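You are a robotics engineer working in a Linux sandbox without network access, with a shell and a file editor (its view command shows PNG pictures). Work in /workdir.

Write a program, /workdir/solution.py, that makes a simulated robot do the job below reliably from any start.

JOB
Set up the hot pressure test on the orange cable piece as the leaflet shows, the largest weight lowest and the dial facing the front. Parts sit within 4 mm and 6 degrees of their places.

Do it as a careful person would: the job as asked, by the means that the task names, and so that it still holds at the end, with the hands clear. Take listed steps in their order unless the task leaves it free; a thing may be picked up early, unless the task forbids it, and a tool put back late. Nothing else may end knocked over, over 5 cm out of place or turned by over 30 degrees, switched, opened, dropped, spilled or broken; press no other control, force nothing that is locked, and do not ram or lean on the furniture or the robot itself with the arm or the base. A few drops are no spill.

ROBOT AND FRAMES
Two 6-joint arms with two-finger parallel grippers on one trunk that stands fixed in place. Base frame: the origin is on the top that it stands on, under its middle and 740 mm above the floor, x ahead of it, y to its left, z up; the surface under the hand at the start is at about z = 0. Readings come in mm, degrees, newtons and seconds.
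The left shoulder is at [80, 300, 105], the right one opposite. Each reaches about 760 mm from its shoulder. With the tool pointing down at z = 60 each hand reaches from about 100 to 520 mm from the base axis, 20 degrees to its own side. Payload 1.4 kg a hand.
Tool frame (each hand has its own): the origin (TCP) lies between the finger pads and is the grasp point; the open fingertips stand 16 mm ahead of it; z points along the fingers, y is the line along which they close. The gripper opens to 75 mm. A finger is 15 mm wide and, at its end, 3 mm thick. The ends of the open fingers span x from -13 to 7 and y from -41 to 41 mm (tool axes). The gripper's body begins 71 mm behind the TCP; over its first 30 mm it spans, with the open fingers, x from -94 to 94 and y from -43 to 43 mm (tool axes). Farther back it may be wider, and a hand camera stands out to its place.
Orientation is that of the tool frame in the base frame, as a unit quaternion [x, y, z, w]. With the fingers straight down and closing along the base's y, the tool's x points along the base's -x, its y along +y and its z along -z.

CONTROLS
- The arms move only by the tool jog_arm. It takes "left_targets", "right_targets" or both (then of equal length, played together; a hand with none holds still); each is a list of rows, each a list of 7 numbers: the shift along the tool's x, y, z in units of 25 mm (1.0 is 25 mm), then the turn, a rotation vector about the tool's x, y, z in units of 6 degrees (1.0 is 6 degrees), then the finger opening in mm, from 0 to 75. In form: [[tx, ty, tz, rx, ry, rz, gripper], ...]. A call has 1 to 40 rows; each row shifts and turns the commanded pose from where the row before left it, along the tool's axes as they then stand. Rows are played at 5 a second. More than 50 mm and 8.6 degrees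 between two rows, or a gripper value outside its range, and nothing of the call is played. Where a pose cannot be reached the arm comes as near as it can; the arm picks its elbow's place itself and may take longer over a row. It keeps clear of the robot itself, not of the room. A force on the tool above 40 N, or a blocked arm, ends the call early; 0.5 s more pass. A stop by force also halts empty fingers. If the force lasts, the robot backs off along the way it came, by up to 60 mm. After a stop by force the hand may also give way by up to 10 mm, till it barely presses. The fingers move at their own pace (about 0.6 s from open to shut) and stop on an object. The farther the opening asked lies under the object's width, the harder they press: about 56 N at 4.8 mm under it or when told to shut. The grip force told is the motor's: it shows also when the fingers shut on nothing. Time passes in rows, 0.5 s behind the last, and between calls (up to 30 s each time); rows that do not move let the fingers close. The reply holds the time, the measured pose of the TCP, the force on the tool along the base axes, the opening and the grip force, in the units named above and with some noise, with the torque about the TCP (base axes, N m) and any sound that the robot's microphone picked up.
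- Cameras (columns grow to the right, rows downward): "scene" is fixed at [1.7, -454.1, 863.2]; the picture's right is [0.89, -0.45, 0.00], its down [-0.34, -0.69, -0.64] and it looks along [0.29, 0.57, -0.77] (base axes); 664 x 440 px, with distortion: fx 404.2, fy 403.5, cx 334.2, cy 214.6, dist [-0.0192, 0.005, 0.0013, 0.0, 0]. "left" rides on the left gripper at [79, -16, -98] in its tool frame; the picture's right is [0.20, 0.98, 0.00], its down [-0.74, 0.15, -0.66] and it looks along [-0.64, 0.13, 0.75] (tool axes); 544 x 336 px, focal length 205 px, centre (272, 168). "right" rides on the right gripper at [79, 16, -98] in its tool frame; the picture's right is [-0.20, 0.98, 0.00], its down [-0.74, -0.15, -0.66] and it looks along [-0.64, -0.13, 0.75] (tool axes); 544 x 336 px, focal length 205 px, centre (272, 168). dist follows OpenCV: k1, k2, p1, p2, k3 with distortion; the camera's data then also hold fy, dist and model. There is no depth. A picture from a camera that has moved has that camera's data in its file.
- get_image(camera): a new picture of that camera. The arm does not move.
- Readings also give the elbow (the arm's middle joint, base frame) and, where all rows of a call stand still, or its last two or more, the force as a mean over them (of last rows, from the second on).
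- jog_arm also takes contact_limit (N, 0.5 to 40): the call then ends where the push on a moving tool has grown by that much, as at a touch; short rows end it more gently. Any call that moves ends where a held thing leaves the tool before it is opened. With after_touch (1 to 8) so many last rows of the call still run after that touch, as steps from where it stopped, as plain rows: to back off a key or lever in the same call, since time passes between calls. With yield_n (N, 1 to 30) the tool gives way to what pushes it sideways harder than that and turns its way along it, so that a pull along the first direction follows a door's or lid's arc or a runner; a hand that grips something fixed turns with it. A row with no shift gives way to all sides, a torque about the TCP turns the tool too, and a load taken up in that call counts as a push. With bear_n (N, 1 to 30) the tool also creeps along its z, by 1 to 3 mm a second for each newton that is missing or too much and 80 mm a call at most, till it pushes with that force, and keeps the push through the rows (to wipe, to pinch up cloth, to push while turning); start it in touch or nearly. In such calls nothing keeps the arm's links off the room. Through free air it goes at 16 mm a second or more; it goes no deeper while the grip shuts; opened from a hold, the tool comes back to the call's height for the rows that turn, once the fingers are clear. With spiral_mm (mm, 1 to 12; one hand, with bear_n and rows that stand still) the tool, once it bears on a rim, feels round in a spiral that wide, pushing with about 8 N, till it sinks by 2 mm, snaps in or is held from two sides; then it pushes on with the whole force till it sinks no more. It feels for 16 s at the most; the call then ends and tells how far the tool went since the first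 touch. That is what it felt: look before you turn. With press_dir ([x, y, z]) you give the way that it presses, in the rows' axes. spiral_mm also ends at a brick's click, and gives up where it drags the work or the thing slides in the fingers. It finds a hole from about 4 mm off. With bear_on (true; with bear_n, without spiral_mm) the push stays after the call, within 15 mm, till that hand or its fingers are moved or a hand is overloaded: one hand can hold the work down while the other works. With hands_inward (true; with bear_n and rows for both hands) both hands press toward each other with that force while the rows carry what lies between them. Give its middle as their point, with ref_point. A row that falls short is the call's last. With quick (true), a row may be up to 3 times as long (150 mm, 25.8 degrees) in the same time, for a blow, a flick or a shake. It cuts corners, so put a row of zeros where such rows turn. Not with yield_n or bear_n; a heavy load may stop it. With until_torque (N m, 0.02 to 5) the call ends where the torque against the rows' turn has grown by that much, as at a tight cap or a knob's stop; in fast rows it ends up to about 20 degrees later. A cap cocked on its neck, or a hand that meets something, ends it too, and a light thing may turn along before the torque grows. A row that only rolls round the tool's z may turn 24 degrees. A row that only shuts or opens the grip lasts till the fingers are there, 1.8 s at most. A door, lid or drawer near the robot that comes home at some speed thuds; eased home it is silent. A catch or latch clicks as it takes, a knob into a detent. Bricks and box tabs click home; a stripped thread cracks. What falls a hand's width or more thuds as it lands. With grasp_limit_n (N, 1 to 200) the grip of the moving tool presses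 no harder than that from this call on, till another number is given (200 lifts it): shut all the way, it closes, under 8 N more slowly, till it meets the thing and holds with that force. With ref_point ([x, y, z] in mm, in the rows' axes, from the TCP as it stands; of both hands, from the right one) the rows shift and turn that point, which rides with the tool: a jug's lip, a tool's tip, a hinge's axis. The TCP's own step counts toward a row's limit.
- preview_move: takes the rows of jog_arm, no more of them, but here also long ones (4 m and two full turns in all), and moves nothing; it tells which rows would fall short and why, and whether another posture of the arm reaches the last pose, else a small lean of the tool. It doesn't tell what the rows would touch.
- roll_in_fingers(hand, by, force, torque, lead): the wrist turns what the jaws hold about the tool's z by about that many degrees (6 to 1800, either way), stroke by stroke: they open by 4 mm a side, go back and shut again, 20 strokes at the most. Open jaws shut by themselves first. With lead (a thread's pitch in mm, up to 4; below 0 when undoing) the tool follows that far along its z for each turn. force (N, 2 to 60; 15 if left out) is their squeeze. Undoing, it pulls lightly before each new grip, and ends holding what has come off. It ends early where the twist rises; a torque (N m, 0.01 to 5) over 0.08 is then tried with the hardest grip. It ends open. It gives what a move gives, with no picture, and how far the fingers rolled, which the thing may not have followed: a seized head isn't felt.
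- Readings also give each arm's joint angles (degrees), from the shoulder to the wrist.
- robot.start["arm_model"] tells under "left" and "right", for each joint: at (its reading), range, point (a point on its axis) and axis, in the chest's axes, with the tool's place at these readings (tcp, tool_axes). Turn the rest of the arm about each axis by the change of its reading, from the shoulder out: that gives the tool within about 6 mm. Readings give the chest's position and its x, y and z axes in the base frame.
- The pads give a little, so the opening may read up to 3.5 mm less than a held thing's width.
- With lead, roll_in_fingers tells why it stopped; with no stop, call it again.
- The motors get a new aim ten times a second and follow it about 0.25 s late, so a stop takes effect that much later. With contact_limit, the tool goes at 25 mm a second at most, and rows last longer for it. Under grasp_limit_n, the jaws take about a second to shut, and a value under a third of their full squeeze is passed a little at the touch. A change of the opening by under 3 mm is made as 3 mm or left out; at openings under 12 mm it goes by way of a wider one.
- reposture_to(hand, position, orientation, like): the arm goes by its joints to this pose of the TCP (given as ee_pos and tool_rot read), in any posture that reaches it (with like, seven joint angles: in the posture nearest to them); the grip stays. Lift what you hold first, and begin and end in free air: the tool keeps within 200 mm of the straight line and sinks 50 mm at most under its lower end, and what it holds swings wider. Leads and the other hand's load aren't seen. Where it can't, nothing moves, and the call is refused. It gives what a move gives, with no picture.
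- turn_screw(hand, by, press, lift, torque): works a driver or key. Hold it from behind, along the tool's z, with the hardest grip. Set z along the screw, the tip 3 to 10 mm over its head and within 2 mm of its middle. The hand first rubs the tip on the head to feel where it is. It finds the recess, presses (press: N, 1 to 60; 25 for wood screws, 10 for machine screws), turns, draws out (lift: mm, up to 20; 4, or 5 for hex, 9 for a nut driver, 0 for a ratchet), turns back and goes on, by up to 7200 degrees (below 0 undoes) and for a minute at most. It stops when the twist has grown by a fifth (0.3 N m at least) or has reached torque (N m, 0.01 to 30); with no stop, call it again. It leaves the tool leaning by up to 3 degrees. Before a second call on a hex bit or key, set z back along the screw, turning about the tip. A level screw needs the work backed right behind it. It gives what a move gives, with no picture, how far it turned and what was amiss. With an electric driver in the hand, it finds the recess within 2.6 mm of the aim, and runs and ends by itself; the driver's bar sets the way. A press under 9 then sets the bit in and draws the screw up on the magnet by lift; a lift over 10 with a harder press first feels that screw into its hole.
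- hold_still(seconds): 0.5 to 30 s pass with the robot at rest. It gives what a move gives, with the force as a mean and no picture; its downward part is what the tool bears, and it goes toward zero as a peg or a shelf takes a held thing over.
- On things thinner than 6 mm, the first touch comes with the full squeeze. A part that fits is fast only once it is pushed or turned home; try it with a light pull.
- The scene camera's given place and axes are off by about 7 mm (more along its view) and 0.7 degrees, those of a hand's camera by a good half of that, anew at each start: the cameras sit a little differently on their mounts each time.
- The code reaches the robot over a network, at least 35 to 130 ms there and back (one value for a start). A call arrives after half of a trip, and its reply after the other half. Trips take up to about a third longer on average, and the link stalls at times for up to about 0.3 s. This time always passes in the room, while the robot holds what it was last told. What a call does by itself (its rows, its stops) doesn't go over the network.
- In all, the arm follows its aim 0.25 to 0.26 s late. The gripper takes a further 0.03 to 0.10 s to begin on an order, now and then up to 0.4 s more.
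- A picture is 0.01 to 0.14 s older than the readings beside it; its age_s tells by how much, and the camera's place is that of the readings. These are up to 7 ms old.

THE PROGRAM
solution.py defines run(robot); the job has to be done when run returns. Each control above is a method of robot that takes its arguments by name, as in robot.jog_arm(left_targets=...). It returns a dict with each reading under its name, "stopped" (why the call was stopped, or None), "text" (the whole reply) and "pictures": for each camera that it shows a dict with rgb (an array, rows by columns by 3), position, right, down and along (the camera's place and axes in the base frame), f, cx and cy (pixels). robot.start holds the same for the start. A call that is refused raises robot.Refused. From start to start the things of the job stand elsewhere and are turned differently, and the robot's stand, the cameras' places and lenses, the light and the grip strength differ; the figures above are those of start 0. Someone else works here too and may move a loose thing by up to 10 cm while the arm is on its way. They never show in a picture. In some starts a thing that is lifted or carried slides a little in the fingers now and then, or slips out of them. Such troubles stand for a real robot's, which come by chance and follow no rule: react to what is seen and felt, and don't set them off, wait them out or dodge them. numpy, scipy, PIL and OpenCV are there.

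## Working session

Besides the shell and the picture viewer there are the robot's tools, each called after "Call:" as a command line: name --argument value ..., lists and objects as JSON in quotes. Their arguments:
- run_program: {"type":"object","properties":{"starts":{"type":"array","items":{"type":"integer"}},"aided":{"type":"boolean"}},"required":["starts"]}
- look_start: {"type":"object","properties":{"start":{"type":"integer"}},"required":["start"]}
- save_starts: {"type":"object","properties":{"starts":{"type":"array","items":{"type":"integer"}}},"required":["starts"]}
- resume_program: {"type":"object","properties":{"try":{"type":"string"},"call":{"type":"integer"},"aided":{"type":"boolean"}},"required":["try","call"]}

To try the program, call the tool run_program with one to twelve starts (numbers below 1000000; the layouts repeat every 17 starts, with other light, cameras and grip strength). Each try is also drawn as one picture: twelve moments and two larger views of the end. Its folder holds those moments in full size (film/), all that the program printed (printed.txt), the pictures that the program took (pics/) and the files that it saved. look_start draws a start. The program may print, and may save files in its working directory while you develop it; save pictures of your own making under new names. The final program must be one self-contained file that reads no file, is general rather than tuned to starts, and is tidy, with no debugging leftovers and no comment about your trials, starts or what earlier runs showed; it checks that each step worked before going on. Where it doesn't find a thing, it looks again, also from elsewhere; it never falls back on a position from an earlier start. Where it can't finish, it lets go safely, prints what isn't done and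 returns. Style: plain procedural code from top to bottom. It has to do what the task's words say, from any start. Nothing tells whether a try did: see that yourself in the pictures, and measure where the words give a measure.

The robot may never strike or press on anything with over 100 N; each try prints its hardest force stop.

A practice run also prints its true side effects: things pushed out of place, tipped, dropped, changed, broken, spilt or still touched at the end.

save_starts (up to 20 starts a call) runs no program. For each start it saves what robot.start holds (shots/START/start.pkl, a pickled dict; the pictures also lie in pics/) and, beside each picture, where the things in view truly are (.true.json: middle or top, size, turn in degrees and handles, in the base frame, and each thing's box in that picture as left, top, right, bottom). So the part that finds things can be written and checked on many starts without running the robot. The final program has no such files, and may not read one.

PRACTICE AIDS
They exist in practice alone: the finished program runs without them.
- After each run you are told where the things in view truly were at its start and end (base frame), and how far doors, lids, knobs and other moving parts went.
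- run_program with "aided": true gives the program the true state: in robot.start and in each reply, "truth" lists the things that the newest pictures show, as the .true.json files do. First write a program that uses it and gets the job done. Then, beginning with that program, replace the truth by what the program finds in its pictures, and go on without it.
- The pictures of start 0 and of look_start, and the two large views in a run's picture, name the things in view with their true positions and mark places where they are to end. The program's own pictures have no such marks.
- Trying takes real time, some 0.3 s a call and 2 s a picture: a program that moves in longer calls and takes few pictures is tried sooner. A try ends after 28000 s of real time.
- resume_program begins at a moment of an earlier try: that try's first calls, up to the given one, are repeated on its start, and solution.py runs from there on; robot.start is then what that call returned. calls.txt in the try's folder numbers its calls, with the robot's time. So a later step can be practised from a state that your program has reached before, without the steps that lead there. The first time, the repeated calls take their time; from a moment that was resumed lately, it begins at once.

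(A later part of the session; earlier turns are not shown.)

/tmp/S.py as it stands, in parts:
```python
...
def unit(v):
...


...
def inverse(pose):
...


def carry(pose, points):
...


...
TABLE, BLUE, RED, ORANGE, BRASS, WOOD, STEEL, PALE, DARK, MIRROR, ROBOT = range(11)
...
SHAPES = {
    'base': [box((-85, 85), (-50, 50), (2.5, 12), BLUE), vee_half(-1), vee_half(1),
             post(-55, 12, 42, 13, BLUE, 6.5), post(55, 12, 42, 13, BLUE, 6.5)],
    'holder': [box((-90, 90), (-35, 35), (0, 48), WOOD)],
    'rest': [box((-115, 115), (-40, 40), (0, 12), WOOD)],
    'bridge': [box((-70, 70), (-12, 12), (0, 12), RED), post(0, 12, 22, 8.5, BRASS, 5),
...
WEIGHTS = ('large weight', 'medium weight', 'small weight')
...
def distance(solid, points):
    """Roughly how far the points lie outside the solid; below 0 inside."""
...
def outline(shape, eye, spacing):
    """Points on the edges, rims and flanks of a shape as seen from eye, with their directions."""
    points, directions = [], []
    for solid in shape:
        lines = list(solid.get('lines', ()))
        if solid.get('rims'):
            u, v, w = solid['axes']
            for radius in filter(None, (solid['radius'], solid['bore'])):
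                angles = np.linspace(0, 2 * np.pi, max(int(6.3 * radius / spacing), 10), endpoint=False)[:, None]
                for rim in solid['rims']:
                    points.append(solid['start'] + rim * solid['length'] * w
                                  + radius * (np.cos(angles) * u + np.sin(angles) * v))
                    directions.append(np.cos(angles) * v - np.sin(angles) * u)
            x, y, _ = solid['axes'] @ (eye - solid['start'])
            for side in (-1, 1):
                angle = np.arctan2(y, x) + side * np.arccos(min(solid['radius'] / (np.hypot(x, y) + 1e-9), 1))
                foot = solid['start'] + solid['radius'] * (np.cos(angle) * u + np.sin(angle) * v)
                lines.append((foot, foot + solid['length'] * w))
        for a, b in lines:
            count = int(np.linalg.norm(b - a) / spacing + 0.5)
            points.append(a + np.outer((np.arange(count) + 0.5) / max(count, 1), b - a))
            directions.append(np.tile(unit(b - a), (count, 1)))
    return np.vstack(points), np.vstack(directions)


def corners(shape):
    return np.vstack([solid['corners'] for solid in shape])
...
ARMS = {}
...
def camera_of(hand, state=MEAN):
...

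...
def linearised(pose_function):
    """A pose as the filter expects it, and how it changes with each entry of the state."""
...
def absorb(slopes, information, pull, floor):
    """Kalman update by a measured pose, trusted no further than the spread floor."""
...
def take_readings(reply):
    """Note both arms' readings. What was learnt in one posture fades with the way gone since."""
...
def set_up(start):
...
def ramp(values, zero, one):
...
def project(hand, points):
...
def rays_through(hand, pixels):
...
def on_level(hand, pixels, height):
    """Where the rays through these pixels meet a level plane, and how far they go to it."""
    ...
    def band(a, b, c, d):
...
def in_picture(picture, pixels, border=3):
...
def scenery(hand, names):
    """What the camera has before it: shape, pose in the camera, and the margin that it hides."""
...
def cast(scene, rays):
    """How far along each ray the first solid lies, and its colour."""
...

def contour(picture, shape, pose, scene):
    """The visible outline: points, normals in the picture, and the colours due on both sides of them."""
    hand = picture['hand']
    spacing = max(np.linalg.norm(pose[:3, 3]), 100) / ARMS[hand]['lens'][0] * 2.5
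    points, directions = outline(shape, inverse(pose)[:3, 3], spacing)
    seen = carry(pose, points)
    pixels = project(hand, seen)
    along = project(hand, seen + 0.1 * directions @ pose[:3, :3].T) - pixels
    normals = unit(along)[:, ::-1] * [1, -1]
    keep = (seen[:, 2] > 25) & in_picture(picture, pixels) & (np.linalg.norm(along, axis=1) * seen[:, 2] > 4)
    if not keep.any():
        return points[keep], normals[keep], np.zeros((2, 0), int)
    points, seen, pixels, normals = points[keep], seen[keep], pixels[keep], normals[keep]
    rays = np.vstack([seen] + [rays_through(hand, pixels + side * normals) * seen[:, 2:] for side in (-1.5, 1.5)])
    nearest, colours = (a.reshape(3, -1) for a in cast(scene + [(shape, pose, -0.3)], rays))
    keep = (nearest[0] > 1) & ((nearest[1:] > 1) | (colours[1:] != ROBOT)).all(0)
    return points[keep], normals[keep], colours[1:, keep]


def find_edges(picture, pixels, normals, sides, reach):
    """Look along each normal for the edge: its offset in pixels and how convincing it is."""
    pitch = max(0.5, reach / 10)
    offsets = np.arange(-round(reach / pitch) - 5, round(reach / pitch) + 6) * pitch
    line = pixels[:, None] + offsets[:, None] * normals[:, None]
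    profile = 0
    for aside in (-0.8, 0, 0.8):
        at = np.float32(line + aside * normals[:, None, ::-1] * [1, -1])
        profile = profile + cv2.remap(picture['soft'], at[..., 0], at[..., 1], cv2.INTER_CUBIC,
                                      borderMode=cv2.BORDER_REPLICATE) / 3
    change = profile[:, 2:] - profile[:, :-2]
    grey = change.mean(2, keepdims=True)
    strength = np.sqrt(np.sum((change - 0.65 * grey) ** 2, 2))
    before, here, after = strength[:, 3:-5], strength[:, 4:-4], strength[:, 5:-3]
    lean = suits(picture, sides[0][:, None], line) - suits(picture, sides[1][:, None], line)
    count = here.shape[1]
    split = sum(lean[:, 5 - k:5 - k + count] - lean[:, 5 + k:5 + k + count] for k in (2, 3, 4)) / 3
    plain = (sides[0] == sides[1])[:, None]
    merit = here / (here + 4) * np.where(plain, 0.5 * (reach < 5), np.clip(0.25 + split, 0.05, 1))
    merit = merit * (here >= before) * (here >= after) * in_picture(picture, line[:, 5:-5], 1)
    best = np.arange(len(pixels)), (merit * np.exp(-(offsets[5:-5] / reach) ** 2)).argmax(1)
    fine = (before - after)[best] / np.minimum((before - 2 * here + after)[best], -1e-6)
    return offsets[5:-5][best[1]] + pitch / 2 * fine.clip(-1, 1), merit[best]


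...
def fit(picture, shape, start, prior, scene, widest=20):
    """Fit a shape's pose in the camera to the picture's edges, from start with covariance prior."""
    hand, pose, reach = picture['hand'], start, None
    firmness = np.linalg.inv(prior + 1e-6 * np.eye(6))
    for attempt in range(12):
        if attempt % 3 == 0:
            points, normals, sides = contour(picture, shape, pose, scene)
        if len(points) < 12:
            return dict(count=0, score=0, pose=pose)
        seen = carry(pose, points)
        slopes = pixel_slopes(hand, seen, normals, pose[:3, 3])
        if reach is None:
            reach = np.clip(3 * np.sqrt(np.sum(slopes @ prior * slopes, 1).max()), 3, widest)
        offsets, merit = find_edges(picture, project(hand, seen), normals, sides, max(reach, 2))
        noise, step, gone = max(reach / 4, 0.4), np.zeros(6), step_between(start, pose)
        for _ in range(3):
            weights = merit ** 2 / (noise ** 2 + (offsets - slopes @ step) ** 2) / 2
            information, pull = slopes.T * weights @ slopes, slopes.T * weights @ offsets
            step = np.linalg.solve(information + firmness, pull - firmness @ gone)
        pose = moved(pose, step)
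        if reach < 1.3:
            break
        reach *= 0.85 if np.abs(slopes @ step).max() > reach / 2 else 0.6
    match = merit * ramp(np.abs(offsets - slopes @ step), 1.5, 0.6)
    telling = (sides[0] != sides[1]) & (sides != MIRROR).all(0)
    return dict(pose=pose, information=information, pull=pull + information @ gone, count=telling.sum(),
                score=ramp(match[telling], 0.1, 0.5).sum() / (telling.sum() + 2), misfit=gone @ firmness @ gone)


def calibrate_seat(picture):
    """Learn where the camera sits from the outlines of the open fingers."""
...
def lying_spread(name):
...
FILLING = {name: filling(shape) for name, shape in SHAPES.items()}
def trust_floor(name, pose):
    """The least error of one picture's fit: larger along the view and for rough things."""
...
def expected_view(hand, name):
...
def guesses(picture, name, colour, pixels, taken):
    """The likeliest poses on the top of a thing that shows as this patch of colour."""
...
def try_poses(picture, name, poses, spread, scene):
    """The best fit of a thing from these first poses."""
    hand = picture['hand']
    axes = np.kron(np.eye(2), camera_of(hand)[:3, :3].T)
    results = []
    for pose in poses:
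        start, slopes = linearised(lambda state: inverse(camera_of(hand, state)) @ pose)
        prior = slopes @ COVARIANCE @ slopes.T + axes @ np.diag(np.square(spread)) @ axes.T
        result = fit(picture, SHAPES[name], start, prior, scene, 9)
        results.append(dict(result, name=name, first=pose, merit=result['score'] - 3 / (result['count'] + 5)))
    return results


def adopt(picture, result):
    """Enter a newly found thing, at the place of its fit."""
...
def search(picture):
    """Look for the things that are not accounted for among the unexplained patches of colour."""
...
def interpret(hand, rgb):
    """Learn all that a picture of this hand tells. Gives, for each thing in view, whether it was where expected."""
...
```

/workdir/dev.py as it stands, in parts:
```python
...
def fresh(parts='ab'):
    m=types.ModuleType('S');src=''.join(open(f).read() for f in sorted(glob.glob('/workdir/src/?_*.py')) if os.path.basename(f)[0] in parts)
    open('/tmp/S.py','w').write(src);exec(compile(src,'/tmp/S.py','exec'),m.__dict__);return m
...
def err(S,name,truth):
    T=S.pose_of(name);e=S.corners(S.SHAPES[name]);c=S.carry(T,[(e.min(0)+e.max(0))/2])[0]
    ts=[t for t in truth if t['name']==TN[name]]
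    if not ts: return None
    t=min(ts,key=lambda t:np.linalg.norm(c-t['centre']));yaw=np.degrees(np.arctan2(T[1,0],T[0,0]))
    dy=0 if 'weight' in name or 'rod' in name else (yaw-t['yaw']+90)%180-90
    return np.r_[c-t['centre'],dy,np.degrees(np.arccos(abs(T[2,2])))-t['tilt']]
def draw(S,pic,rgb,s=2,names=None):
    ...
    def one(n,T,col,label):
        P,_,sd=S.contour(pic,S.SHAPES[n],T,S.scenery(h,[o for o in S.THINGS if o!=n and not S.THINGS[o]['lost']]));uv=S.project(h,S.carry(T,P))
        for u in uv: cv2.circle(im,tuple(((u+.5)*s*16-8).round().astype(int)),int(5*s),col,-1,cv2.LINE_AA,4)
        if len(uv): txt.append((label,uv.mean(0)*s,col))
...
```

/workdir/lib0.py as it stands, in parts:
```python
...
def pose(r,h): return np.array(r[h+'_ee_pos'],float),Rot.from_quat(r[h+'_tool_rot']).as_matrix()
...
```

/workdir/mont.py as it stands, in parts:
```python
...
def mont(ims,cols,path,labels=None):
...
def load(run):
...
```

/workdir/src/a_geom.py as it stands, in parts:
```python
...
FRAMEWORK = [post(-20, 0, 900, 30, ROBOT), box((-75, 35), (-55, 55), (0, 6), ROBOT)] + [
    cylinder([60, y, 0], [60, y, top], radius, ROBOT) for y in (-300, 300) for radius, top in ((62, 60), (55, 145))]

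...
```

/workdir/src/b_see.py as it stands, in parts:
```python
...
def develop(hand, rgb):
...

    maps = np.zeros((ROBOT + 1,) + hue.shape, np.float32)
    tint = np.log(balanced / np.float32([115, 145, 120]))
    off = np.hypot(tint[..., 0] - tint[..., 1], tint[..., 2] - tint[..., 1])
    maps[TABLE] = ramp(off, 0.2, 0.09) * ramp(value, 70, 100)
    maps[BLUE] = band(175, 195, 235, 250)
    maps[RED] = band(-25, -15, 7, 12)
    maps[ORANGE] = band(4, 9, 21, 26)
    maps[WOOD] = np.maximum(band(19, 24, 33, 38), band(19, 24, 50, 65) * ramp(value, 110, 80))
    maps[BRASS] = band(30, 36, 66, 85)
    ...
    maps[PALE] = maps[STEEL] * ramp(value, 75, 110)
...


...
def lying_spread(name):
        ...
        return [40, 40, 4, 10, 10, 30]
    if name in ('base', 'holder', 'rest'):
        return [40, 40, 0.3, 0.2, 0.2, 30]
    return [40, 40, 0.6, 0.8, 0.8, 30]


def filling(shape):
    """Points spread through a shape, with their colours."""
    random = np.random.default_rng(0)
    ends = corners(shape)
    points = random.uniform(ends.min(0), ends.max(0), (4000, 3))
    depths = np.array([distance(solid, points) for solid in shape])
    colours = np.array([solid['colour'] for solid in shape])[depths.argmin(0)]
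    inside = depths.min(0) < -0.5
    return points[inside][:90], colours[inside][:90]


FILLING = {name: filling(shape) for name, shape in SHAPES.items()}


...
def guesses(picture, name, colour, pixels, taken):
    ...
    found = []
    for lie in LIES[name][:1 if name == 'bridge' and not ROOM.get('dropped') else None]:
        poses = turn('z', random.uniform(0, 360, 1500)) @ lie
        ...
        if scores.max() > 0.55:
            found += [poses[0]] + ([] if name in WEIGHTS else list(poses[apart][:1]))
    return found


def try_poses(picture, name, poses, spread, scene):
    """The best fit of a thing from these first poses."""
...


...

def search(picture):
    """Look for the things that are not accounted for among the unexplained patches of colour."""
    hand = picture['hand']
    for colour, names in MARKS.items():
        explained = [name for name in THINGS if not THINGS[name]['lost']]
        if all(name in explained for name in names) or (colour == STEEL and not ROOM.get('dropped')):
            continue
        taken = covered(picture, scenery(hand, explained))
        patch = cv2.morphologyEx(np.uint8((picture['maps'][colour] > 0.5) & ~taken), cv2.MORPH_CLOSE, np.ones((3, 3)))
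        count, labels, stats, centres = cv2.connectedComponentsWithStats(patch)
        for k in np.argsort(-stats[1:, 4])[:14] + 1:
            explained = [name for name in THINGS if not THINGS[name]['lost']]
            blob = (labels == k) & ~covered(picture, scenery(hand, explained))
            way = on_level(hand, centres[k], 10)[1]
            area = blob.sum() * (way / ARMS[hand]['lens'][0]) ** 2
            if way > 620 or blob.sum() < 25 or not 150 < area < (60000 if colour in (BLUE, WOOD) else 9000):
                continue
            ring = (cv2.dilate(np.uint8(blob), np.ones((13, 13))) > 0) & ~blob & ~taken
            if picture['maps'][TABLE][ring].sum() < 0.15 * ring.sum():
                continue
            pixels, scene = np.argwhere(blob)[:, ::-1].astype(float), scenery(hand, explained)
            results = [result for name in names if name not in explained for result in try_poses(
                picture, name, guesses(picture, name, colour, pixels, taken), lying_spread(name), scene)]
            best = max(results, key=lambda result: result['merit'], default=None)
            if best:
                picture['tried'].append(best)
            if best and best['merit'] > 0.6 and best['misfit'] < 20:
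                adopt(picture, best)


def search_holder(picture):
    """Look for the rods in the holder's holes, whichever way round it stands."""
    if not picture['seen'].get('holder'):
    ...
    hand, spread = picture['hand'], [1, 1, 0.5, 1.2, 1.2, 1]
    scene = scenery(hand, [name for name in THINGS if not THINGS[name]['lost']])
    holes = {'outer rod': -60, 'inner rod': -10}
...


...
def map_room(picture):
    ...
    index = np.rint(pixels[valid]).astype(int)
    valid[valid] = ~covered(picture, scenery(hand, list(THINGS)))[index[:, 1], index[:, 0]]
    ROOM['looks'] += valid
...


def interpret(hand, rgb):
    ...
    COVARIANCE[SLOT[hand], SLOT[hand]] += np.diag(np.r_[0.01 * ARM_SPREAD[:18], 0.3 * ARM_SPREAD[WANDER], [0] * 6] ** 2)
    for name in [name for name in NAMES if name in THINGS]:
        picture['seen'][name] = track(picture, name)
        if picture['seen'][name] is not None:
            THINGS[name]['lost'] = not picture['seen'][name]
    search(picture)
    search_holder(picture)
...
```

View /workdir/v/a.png

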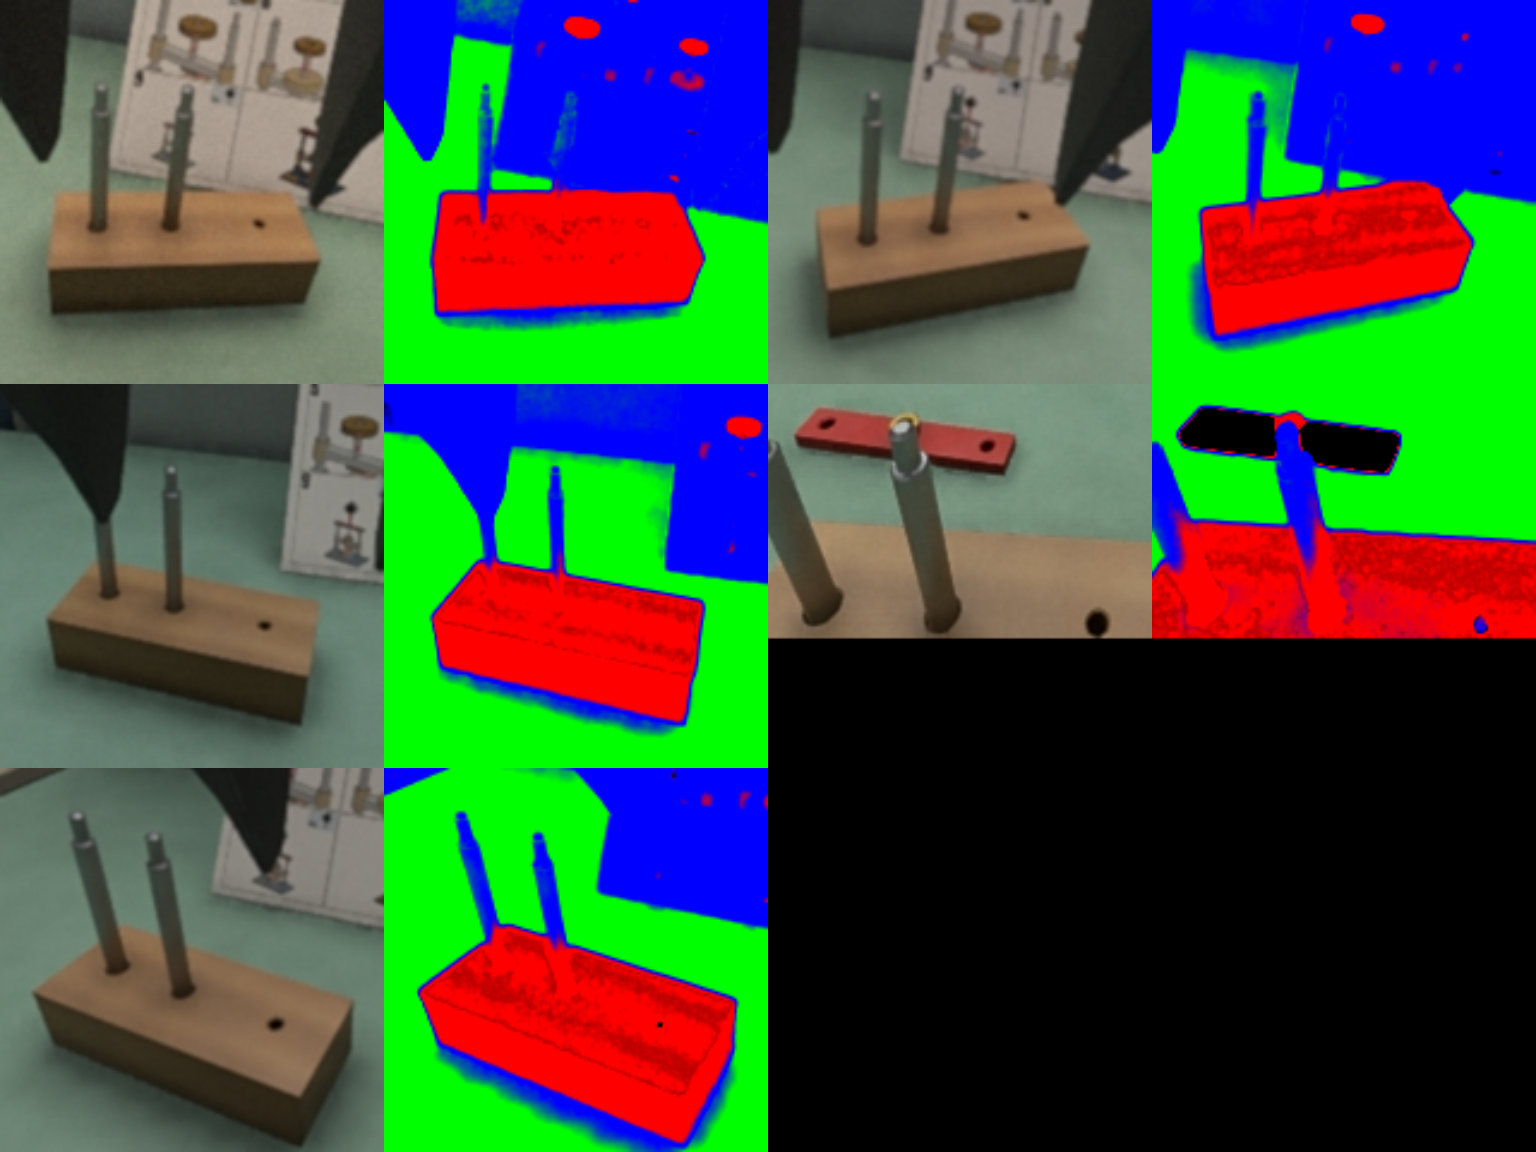

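```bash
cd /workdir && cat > ed.py <<'E'
import glob
def rep(old,new,count=1):
    hit=[f for f in glob.glob('/workdir/src/?_*.py') if old in open(f).read()]
    assert len(hit)==1,(len(hit),old[:70])
    s=open(hit[0]).read();assert count==0 or s.count(old)==count,(s.count(old),old[:70]);open(hit[0],'w').write(s.replace(old,new))
def func(name,new):
    import re
    for f in glob.glob('/workdir/src/?_*.py'):
        s=open(f).read();m=re.search(r'^def '+name+r'\(.*?(?=\n\n\n|\n*\Z)',s,re.S|re.M)
        if m: open(f,'w').write(s[:m.start()]+new.strip('\n')+s[m.end():] if new.strip() else s[:m.start()]+s[m.end():].lstrip('\n'));return
    raise KeyError(name)
E
python - <<'E'
from ed import *
rep('''    """Points on the edges, rims and flanks of a shape as seen from eye, with their directions."""
    points, directions = [], []
''','''    """Points on the edges, rims and flanks of a shape as seen from eye, their directions and their solids."""
    points, directions, ends = [], [], []
''')
rep('''    return np.vstack(points), np.vstack(directions)


def corners''','''        ends.append(sum(map(len, points)))
    return np.vstack(points), np.vstack(directions), np.searchsorted(ends, np.arange(ends[-1]), 'right')


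def corners''')
func('contour','''
def contour(picture, shape, pose, scene):
    """The visible outline: points, normals in the picture, the colours due on both sides, and the solids."""
    hand = picture['hand']
    spacing = max(np.linalg.norm(pose[:3, 3]), 100) / ARMS[hand]['lens'][0] * 2.5
    points, directions, solids = outline(shape, inverse(pose)[:3, 3], spacing)
    seen = carry(pose, points)
    pixels = project(hand, seen)
    along = project(hand, seen + 0.1 * directions @ pose[:3, :3].T) - pixels
    normals = unit(along)[:, ::-1] * [1, -1]
    keep = np.flatnonzero((seen[:, 2] > 25) & in_picture(picture, pixels) & (np.hypot(*along.T) * seen[:, 2] > 4))
    sides = np.zeros((2, 0), int)
    if len(keep):
        rays = np.vstack([rays_through(hand, pixels[keep] + side * normals[keep]) * seen[keep, 2:]
                          for side in (0, -1.5, 1.5)])
        nearest, colours = (a.reshape(3, -1) for a in cast(scene + [(shape, pose, -0.3)], rays))
        clear = (nearest[0] > 1) & ((nearest[1:] > 1) | (colours[1:] != ROBOT)).all(0)
        keep, sides = keep[clear], colours[1:, clear]
    return points[keep], normals[keep], sides, solids[keep]
''')
rep("points, normals, sides = contour(picture, shape, pose, scene)","points, normals, sides, solids = contour(picture, shape, pose, scene)")
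rep('''    merit = here / (here + 4) * np.where(plain, 0.5 * (reach < 5), np.clip(0.25 + split, 0.05, 1))
''','''    benefit = np.where((sides == STEEL).any(0), 0.55, 0.25)[:, None]
    merit = here / (here + 4) * np.where(plain, 0.5 * (reach < 5), np.clip(benefit + split, 0.05, 1))
''')
rep('''    match = merit * ramp(np.abs(offsets - slopes @ step), 1.5, 0.6)
    telling = (sides[0] != sides[1]) & (sides != MIRROR).all(0)
    return dict(pose=pose, information=information, pull=pull + information @ gone, count=telling.sum(),
                score=ramp(match[telling], 0.1, 0.5).sum() / (telling.sum() + 2), misfit=gone @ firmness @ gone)
''','''    telling = (sides[0] != sides[1]) & (sides != MIRROR).all(0)
    match = ramp(merit * ramp(np.abs(offsets - slopes @ step), 1.5, 0.6), 0.15, 0.45)[telling]
    shares = np.bincount(solids[telling])[solids[telling]] ** -0.5
    return dict(pose=pose, information=information, pull=pull + information @ gone, count=len(match),
                score=match @ shares / (shares.sum() + 0.1), misfit=gone @ firmness @ gone)
''')
rep('''        results.append(dict(result, name=name, first=pose, merit=result['score'] - 3 / (result['count'] + 5)))
''','''        ends = carry(result['pose'], np.vstack([corners(SHAPES[name])[::3], FILLING[name][0][:20]]))
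        shown = np.mean(in_picture(picture, project(hand, ends)) & (cast(scene, ends)[0] > 1))
        shortfall = max(0, (0.6 if name in ('base', 'holder', 'rest', 'yoke', *WEIGHTS) else 0.85) - shown)
        merit = result['score'] - 3 / (result['count'] + 5) - shortfall
        results.append(dict(result, name=name, first=pose, merit=merit))
''')
s=open('dev.py').read().replace('P,_,sd=S.contour','P,_,sd,_=S.contour').replace("np.r_[c-t['centre'],","np.r_[c-t['centre']+[0,0,11*(name=='rest')],");open('dev.py','w').write(s)
E
export OMP_NUM_THREADS=1; python t9.py 1,2,3,4,5 > /tmp/o1 & python t9.py 6,11,13,14,15 > /tmp/o2; wait; cat /tmp/o1 /tmp/o2
```

```text
start 1 6s front -99 seat [-2.1  -0.61 -3.9 ] [-0.75  2.25  2.13] missing [] lost ['cable']
    hol[-10  4  0  1  0] bri[-7 2 0 0 1] bas[-9 1 1 1 0] res[-5 0 0 0 0] lar[-6 -3 0 0 1] yok[-8 -3 0 0 0] sma[-6 -3 0 0 0] med[-7 -2 -1 0 0] cab[ 15  5 -20  0  0] gau[-13  2  1  1  0] out[-11  4 -1  0  0] inn[-11  5 -1  0  0]
start 2 6s front -75 seat [-2.35  0.91  2.69] [-0.74 -0.34 -3.91] missing [] lost []
    hol[-2 5 0 0 0] gau[ 1 1 -1 -1 0] out[-2 5 -1 0 0] inn[-2 5 -1 0 0] bas[-3 2 1 0 0] yok[-4 0 -1 0 -1] lar[-2 -2 0 0 1] sma[-3 -2 0 0 0] res[-2 -3 0 0 0] med[-4 1 -1 0 0] cab[-2 -4 0 0 0] bri[-5 2 0 0 0]
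start 3 7s front -95 seat [-0.99 -1.11  2.36] [2.72 3.69 7.45] missing ['gauge'] lost []
    hol[-10  5  0  1  0] med[-9 2 -1 0 1] out[-12  6 -1  0  0] inn[-11  6 -1  0  0] bas[-10  2  1  0  0] yok[-9 -8 -3 0 1] sma[-10  0  0  0  0] res[-9 0 0 0 0] cab[-8 -1 0 0 0] lar[-9 -1 0 0 0] bri[-12  4  0  0  0]
start 4 6s front 137 seat [ 0.48 -0.17 -8.85] [ 0.14 -0.8  -1.46] missing [] lost []
    bas[3 6 1 1 0] bri[ 3 11 0 1 1] med[ 1 4 -1 0 1] cab[ 1 -3 0 0 1] lar[ 0 1 -1 0 1] sma[-4 3 0 0 0] yok[-4 4 5 1 1] gau[4 2 0 2 0] hol[7 7 0 2 0] res[ 2 -2 0 1 0] out[ 7 10 -1 0 0] inn[ 7 8 -1 0 0]
start 5 6s front -25 seat [-1.93  1.24 -0.18] [-2.3   0.9  -2.28] missing ['bridge', 'medium weight'] lost []
    lar[549 967  0  0  0] bas[6 0 1 0 0] hol[5 2 0 1 0] out[ 5 2 -1 0 0] inn[ 5 2 -1 0 0] res[ 5 17 0 1 0] cab[ 8 -2 0 0 0] gau[ 6 1 1 0 -1] sma[ 7 -3 0 0 0] yok[ 7 -2 2 0 0]
start 6 6s front -81 seat [1.28 1.78 4.  ] [3.73 0.71 5.21] missing [] lost []
    hol[ 5 -3 0 -1 0] bri[ 9 -4 0 -2 0] out[ 6 -3 -1 0 0] inn[ 4 -4 -1 0 1] bas[-1 -5 1 -1 0] res[ -6 -10  0 -2  0] med[-5 -2 0 0 1] lar[-8 -5 0 0 1] sma[-7 -6 0 0 0] yok[ -4 -12  0 -2  0] gau[-1 -1 1 -1 0] cab[-9 -9 0 -2 0]
start 11 8s front -94 seat [-0.18 -0.42 -5.25] [2.69 0.02 1.34] missing ['holder', 'bridge', 'outer rod', 'inner rod'] lost []
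    gau[ 2 0 -1 -1 -1] bas[-1 1 1 0 0] res[-2 -3 0 0 0] lar[-3 0 0 0 0] med[-3 0 -1 0 1] sma[-3 -2 0 0 0] cab[-3 -3 0 0 0] yok[-1 -2 -1 -1 1]
start 13 8s front 92 seat [-1.55 -0.41 -4.06] [-1.47  1.49  2.63] missing ['large weight', 'medium weight'] lost []
    hol[-14 -1  0  0  0] res[-13 -5  0  0  0] yok[-16 -4 -1  0  1] gau[-16 -4  0  0 -1] out[-13 -1  0  0  1] inn[-14 -1  0  0  0] bas[-15 -3  1  0  0] bri[-16 -2 -1  0  1] cab[-14 -7  0  0  0] sma[-15 -5  0  0  0]
start 14 7s front -76 seat [-1.98 -0.27 -2.03] [ 0.29 -1.17 -2.61] missing [] lost []
    hol[5 6 0 1 0] bas[7 4 1 0 0] res[11 2 0 1 0] lar[ 9 -1 0 0 1] med[8 2 0 0 1] sma[9 1 0 0 0] yok[11 4 -1 0 -3] out[ 3 6 -1 0 0] inn[ 4 6 -1 0 0] cab[11 1 0 0 0] bri[5 4 0 0 1] gau[5 4 0 1 0]
start 15 4s front -94 seat [ 0.84 -3.    0.87] [-0.1   0.03  1.56] missing [] lost []
    bas[4 3 1 1 0] hol[2 5 0 0 0] res[8 0 0 1 0] gau[ 6 3 0 -1 0] out[ 1 4 -1 0 0] inn[ 2 4 -1 0 1] lar[ 4 0 -1 0 0] med[5 1 0 0 0] sma[ 6 -1 0 0 0] yok[5 1 0 0 1] bri[1 2 0 1 0] cab[8 0 0 1 0]
```

```bash
cd /workdir && cat > t10.py <<'E'
from dev import *
ims=[]
for a in sys.argv[1:]:
    s,ks=a.split(':');ks=[int(k) for k in ks.split(',')]
    S=fresh();st,L=load(f'008_start{s}');S.set_up(st);L=[l for l in L if l[1]!='scene']
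    for k,(t,c,p,r) in enumerate(L[:max(ks)+1]):
        S.take_readings(r);pic=S.interpret(c,p['rgb'])
        if k in ks: ims.append(draw(S,pic,p['rgb'],1.5))
mont(ims,2,'v/a.png')
E
python t10.py 3:10 5:3 11:0 13:4,8,9
```

```text
(no output)
```

View /workdir/v/a.png

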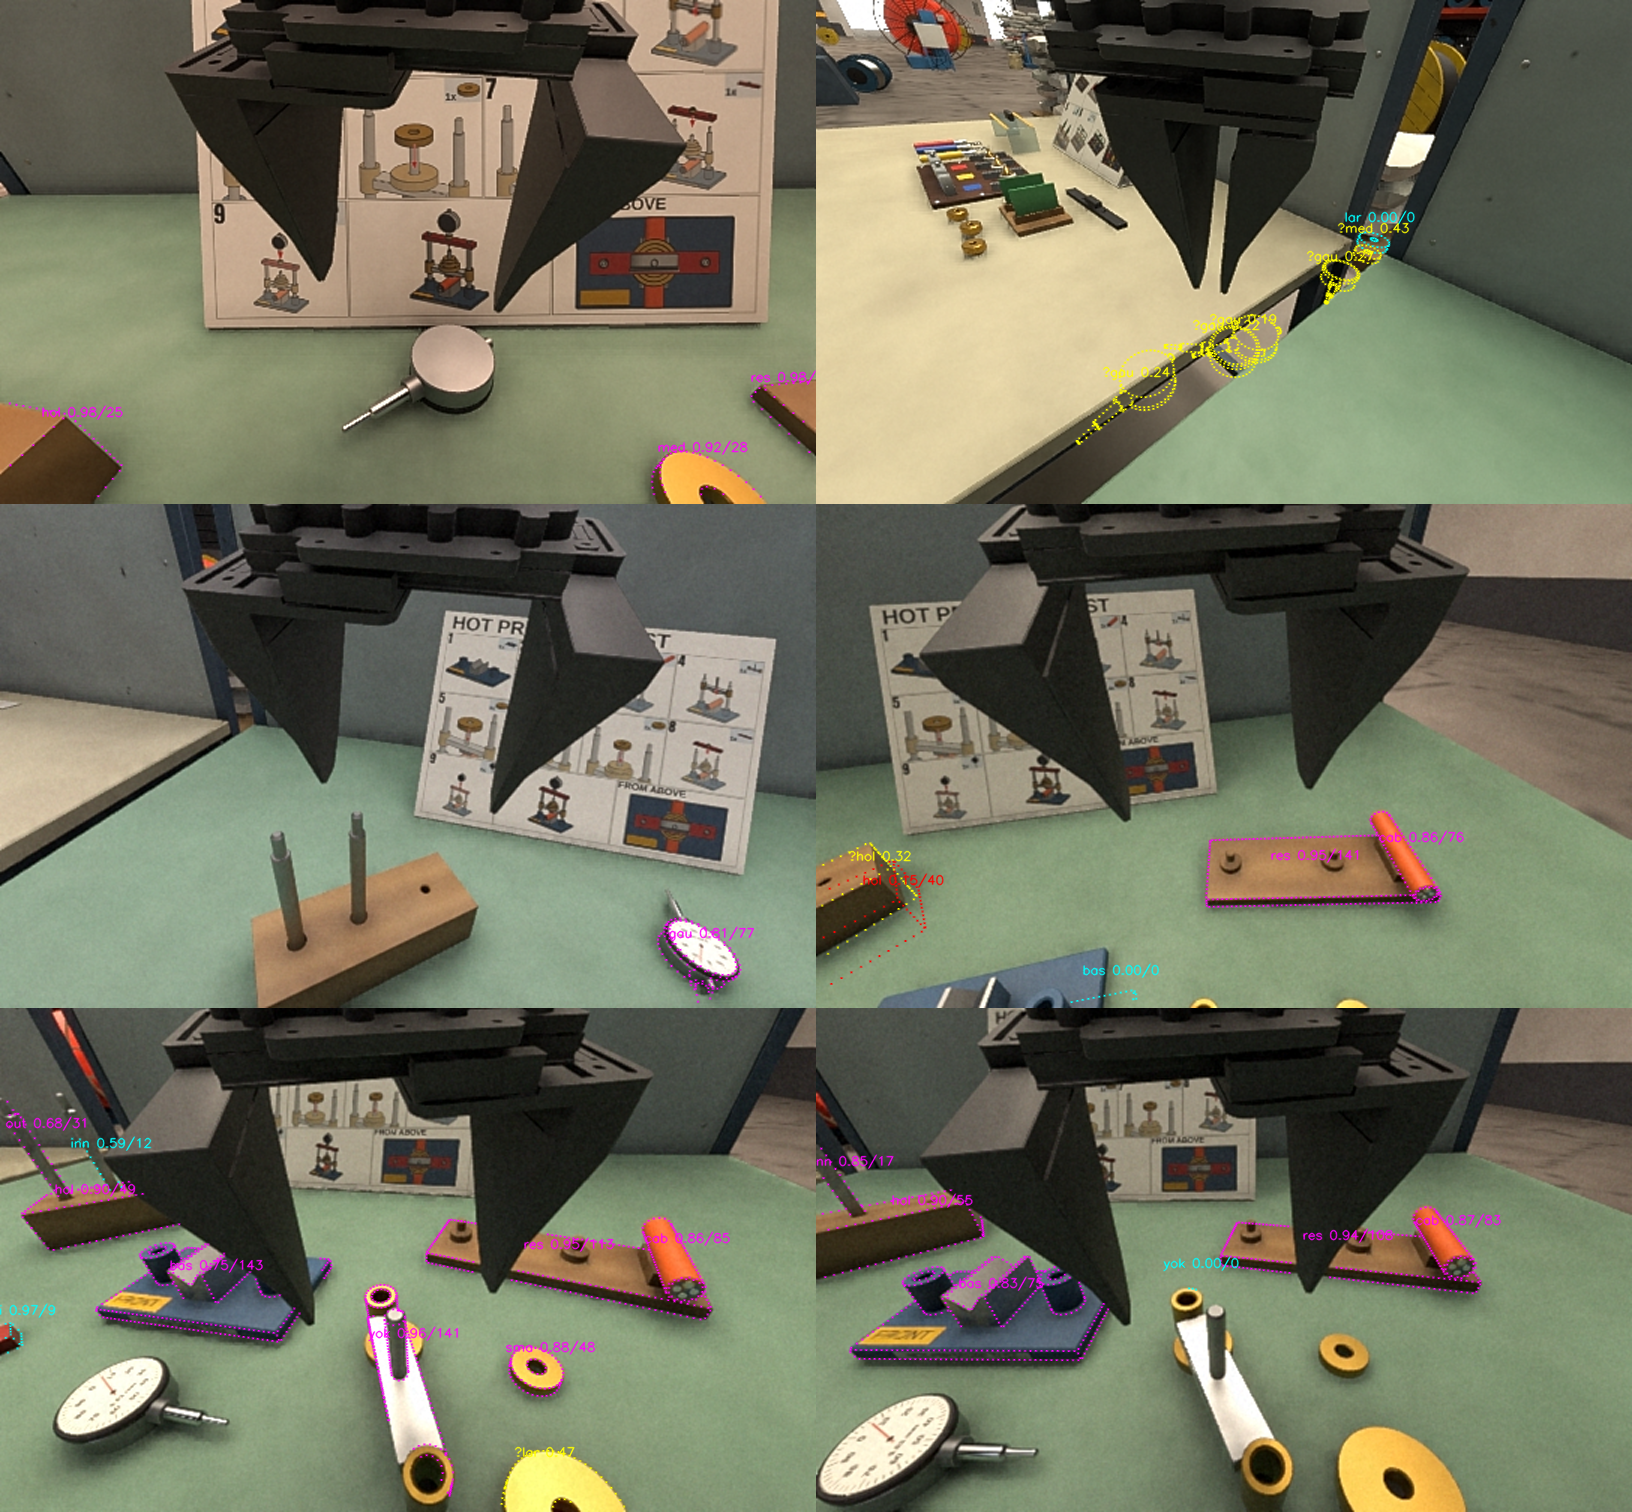

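```bash
cd /workdir && python - <<'E'
from ed import *
rep("((62, 60), (55, 145))","((56, 45), (42, 150))")
func('covered','''
def covered(picture, names):
    """Mask of the pixels that the robot and these things take up."""
    hand = picture['hand']
    height, width = picture['soft'].shape[:2]
    if 'robot' not in picture:
        pixels = np.dstack(np.meshgrid(np.arange(1.5, width, 4), np.arange(1.5, height, 4)))
        hit = np.isfinite(cast(scenery(hand, []), rays_through(hand, pixels.reshape(-1, 2)))[0])
        picture['robot'] = cv2.resize(np.uint8(hit.reshape(pixels.shape[:2])), (width, height))
    mask = picture['robot'].copy()
    for shape, pose, _ in scenery(hand, names)[3:]:
        for ends in (carry(pose, solid['corners']) for solid in shape):
            if ends[:, 2].min() > 5:
                cv2.fillConvexPoly(mask, cv2.convexHull(np.rint(project(hand, ends)).astype(np.int32)), 1)
    return cv2.dilate(mask, np.ones((5, 5), np.uint8)) > 0
''')
func('filling','''
def filling(shape):
    """Points spread through each sizeable solid of a shape, with their colours."""
    random = np.random.default_rng(0)
    points, colours = [], []
    for solid in shape:
        ends = solid['corners']
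        inside = random.uniform(ends.min(0), ends.max(0), (200, 3))
        inside = inside[distance(solid, inside) < -0.8][:int(np.ptp(ends, axis=0).max() / 4) + 5]
        points += list(inside)
        colours += [solid['colour']] * len(inside)
    return np.array(points), np.array(colours)
''')
func('track','''
def present():
    return [name for name in NAMES if name in THINGS and not THINGS[name]['lost']]


def track(picture, name):
    """Fit a known thing where it is expected and learn from it. True, False, or None if it is not in view."""
    hand = picture['hand']
    start, slopes = expected_view(hand, name)
    far = np.linalg.norm(start[:3, 3])
    if far > 620:
        return None
    prior = slopes @ COVARIANCE @ slopes.T + trust_floor(name, start)
    result = fit(picture, SHAPES[name], start, prior, scenery(hand, [n for n in present() if n != name]))
    picture['fits'][name] = result
    vague = np.trace(prior[:3, :3]) > (far / 25) ** 2
    if result['count'] < (45 if vague else 15):
        return None
    if result['score'] < (0.65 if vague else 0.5) or result['misfit'] > 40:
        return False if result['count'] > 25 else None
    absorb(slopes, result['information'], result['pull'], trust_floor(name, start))
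    return True
''')
func('try_poses','''
def try_poses(picture, name, poses):
    """Fits of a thing from these first poses, with their merit. What is partly hidden counts for less."""
    hand = picture['hand']
    scene, axes = scenery(hand, present()), np.kron(np.eye(2), camera_of(hand)[:3, :3].T)
    results = []
    for pose, odd in poses:
        start, slopes = linearised(lambda state: inverse(camera_of(hand, state)) @ pose)
        prior = slopes @ COVARIANCE @ slopes.T + axes @ np.diag(np.square(lying_spread(name))) @ axes.T
        result = fit(picture, SHAPES[name], start, prior, scene, 9)
        seen = carry(result['pose'], FILLING[name][0])
        shown = np.mean(in_picture(picture, project(hand, seen)) & (cast(scene, seen)[0] > 1))
        shortfall = max(0, (0.9 if name in ('gauge', 'cable', *RODS) else 0.6) - shown)
        merit = result['score'] - 3 / (result['count'] + 5) - 2 * shortfall - 0.04 * odd
        results.append(dict(result, name=name, first=pose, merit=merit))
    return results
''')
rep('''    for lie in LIES[name][:1 if name == 'bridge' and not ROOM.get('dropped') else None]:''','''    for odd, lie in enumerate(LIES[name][:1 if name in ('bridge', 'cable') and not ROOM.get('dropped') else None]):''')
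rep('''            found += [poses[0]] + ([] if name in WEIGHTS else list(poses[apart][:1]))''','''            found += [(pose, odd > 0) for pose in [poses[0], *poses[apart][:int(name not in WEIGHTS)]]]''')
func('search','''
def search(picture):
    """Look for the things that are not accounted for among the unexplained patches of colour."""
    hand = picture['hand']
    green = np.uint8(picture['maps'][TABLE] > 0.5)
    islands = cv2.morphologyEx(cv2.morphologyEx(green, cv2.MORPH_OPEN, np.ones((5, 5))), cv2.MORPH_CLOSE,
                               cv2.getStructuringElement(cv2.MORPH_ELLIPSE, (91, 91))) > 0
    for colour, names in MARKS.items():
        if set(names) <= set(present()) or (colour == STEEL and not ROOM.get('dropped')):
            continue
        taken = covered(picture, present())
        patches = (picture['maps'][colour] > 0.5) & ~taken & (islands | (colour not in (PALE, STEEL)))
        patches = cv2.morphologyEx(np.uint8(patches), cv2.MORPH_OPEN, np.ones((3, 3)))
        _, labels, stats, centres = cv2.connectedComponentsWithStats(patches)
        for k in np.argsort(-stats[1:, 4])[:14] + 1:
            patch = (labels == k) & ~taken
            spot, way = on_level(hand, centres[k], 10)
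            area = patch.sum() * (way / ARMS[hand]['lens'][0]) ** 2
            ring = (cv2.dilate(np.uint8(patch), np.ones((13, 13))) > 0) & ~patch & ~taken
            if (way > 560 or patch.sum() < 25 or not 120 < area < (60000 if colour in (BLUE, WOOD) else 9000)
                    or np.hypot(spot[0] - 60, abs(spot[1]) - 300) > 720 or green[ring].sum() < 0.15 * ring.sum()):
                continue
            pixels = np.argwhere(patch)[:, ::-1].astype(float)
            results = [result for name in names if name not in present()
                       for result in try_poses(picture, name, guesses(picture, name, colour, pixels, taken))]
            best = max(results, key=lambda result: result['merit'], default=None)
            if best:
                picture['tried'].append(best)
            if best and best['merit'] > 0.62 and best['misfit'] < 20:
                adopt(picture, best)
                taken = covered(picture, present())
''')
rep("scene = scenery(hand, [name for name in THINGS if not THINGS[name]['lost']])","scene = scenery(hand, present())",2)
rep("~covered(picture, scenery(hand, list(THINGS)))","~covered(picture, list(THINGS))")
rep('''    for name in [name for name in NAMES if name in THINGS]:
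        picture['seen'][name] = track(picture, name)
        if picture['seen'][name] is not None:
            THINGS[name]['lost'] = not picture['seen'][name]
''','''    seen = picture['seen']
    for name in [name for name in NAMES if name in THINGS] * 2:
        seen[name] = seen.get(name) or track(picture, name)
    for name in seen:
        if seen[name] is not None:
            THINGS[name]['lost'] = not seen[name]
''')
rep('''    if name in ('base', 'holder', 'rest'):
        return [40, 40, 0.3''','''    if name == 'cable':
        return [40, 40, 3, 1.5, 1.5, 30]
    if name in ('base', 'holder', 'rest'):
        return [40, 40, 0.3''')
rep("band(19, 24, 50, 65) * ramp(value, 110, 80))","band(19, 24, 50, 65) * ramp(value, 130, 100))")
E
cat > t9.sh <<'E'
export OMP_NUM_THREADS=1; python t9.py 1,2,3,4,5 > /tmp/o1 & python t9.py 6,11,13,14,15 > /tmp/o2; wait; cat /tmp/o1 /tmp/o2
E
sed -i "s/print('   ',' '.join(n\[:3\].*/E={n:err(S,n,truth) for n in S.THINGS};m=np.median(list(E.values()),0);print('   ',m.round(),[(n,(e-m).round()) for n,e in E.items() if np.abs(e-m)[2:].max()>2.5 or np.abs(e-m).max()>12])/" t9.py; bash t9.sh
```

```text
start 1 8s front 103 seat [-1.82 -0.6  -4.28] [-0.72  1.97  2.27] missing [] lost []
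    [-8.  1. -0.  0.  0.] []
start 2 7s front 75 seat [-2.82  1.04  3.63] [-0.71 -0.5  -4.22] missing [] lost []
    [-3.  1. -0.  0.  0.] []
start 3 9s front -96 seat [-0.89 -1.36  2.5 ] [2.29 3.38 7.81] missing ['bridge', 'gauge'] lost []
    [-9.  2. -0.  0.  0.] []
start 4 5s front 136 seat [ 0.6  -0.46 -8.66] [ 0.09 -1.02 -1.35] missing [] lost []
    [2. 4. 0. 1. 0.] [('yoke', array([-7., -0.,  5.,  0.,  1.]))]
start 5 4s front -26 seat [-1.69  0.78 -0.5 ] [-2.22  0.87 -2.45] missing ['bridge', 'medium weight'] lost []
    [ 6.  0. -0.  0.  0.] [('rest', array([-1., 18., -0.,  1., -0.]))]
start 6 6s front 81 seat [1.37 1.61 4.05] [3.63 0.95 5.17] missing [] lost []
    [-2. -4. -0. -1.  0.] []
start 11 9s front 94 seat [-1.52 -0.85 -1.85] [ 2.06  0.25 -0.1 ] missing ['holder', 'outer rod', 'inner rod'] lost ['yoke']
    [-4. -1. -0. -0.  0.] [('yoke', array([ 4., -0., -3., -2.,  1.]))]
start 13 7s front -102 seat [-0.3  -0.16 -3.74] [-1.51  1.58  1.44] missing ['large weight'] lost []
    [-16.  -6.  -0.  -1.   0.] [('yoke', array([ 0.,  0., -4., -0.,  2.]))]
start 14 8s front -75 seat [-1.96 -0.   -2.12] [ 0.81 -1.56 -2.05] missing [] lost []
    [ 8.  4. -0.  0.  0.] []
start 15 7s front 90 seat [ 1.23 -2.99  0.91] [ 0.   -0.26  1.55] missing [] lost []
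    [ 5.  1. -0.  0.  0.] []
```

```bash
cd /workdir && cat > t11.py <<'E'
from dev import *
ims=[]
for a in sys.argv[1:]:
    s,ks=a.split(':');ks=[int(k) for k in ks.split(',')]
    S=fresh();st,L=load(f'008_start{s}');S.set_up(st);L=[l for l in L if l[1]!='scene']
    for k,(t,c,p,r) in enumerate(L[:max(ks)+1]):
        S.take_readings(r);pic=S.interpret(c,p['rgb'])
        if k in ks:
            m=pic['maps'];V=(np.einsum('chw,ck->hwk',m[[0,1,2,3,4,5,7]],np.array([[0,120,0],[255,0,0],[0,0,255],[0,100,255],[0,200,200],[60,0,120],[200,200,200]])).clip(0,255)*np.where(S.covered(pic,[]),.4,1)[...,None]).astype(np.uint8)
            ims+=[draw(S,pic,p['rgb'],1.3),cv2.resize(V[::-1,::-1],None,fx=1.3,fy=1.3)]
mont(ims,2,'v/a.png')
E
python t11.py 3:10 11:0,9
```

```text
(no output)
```

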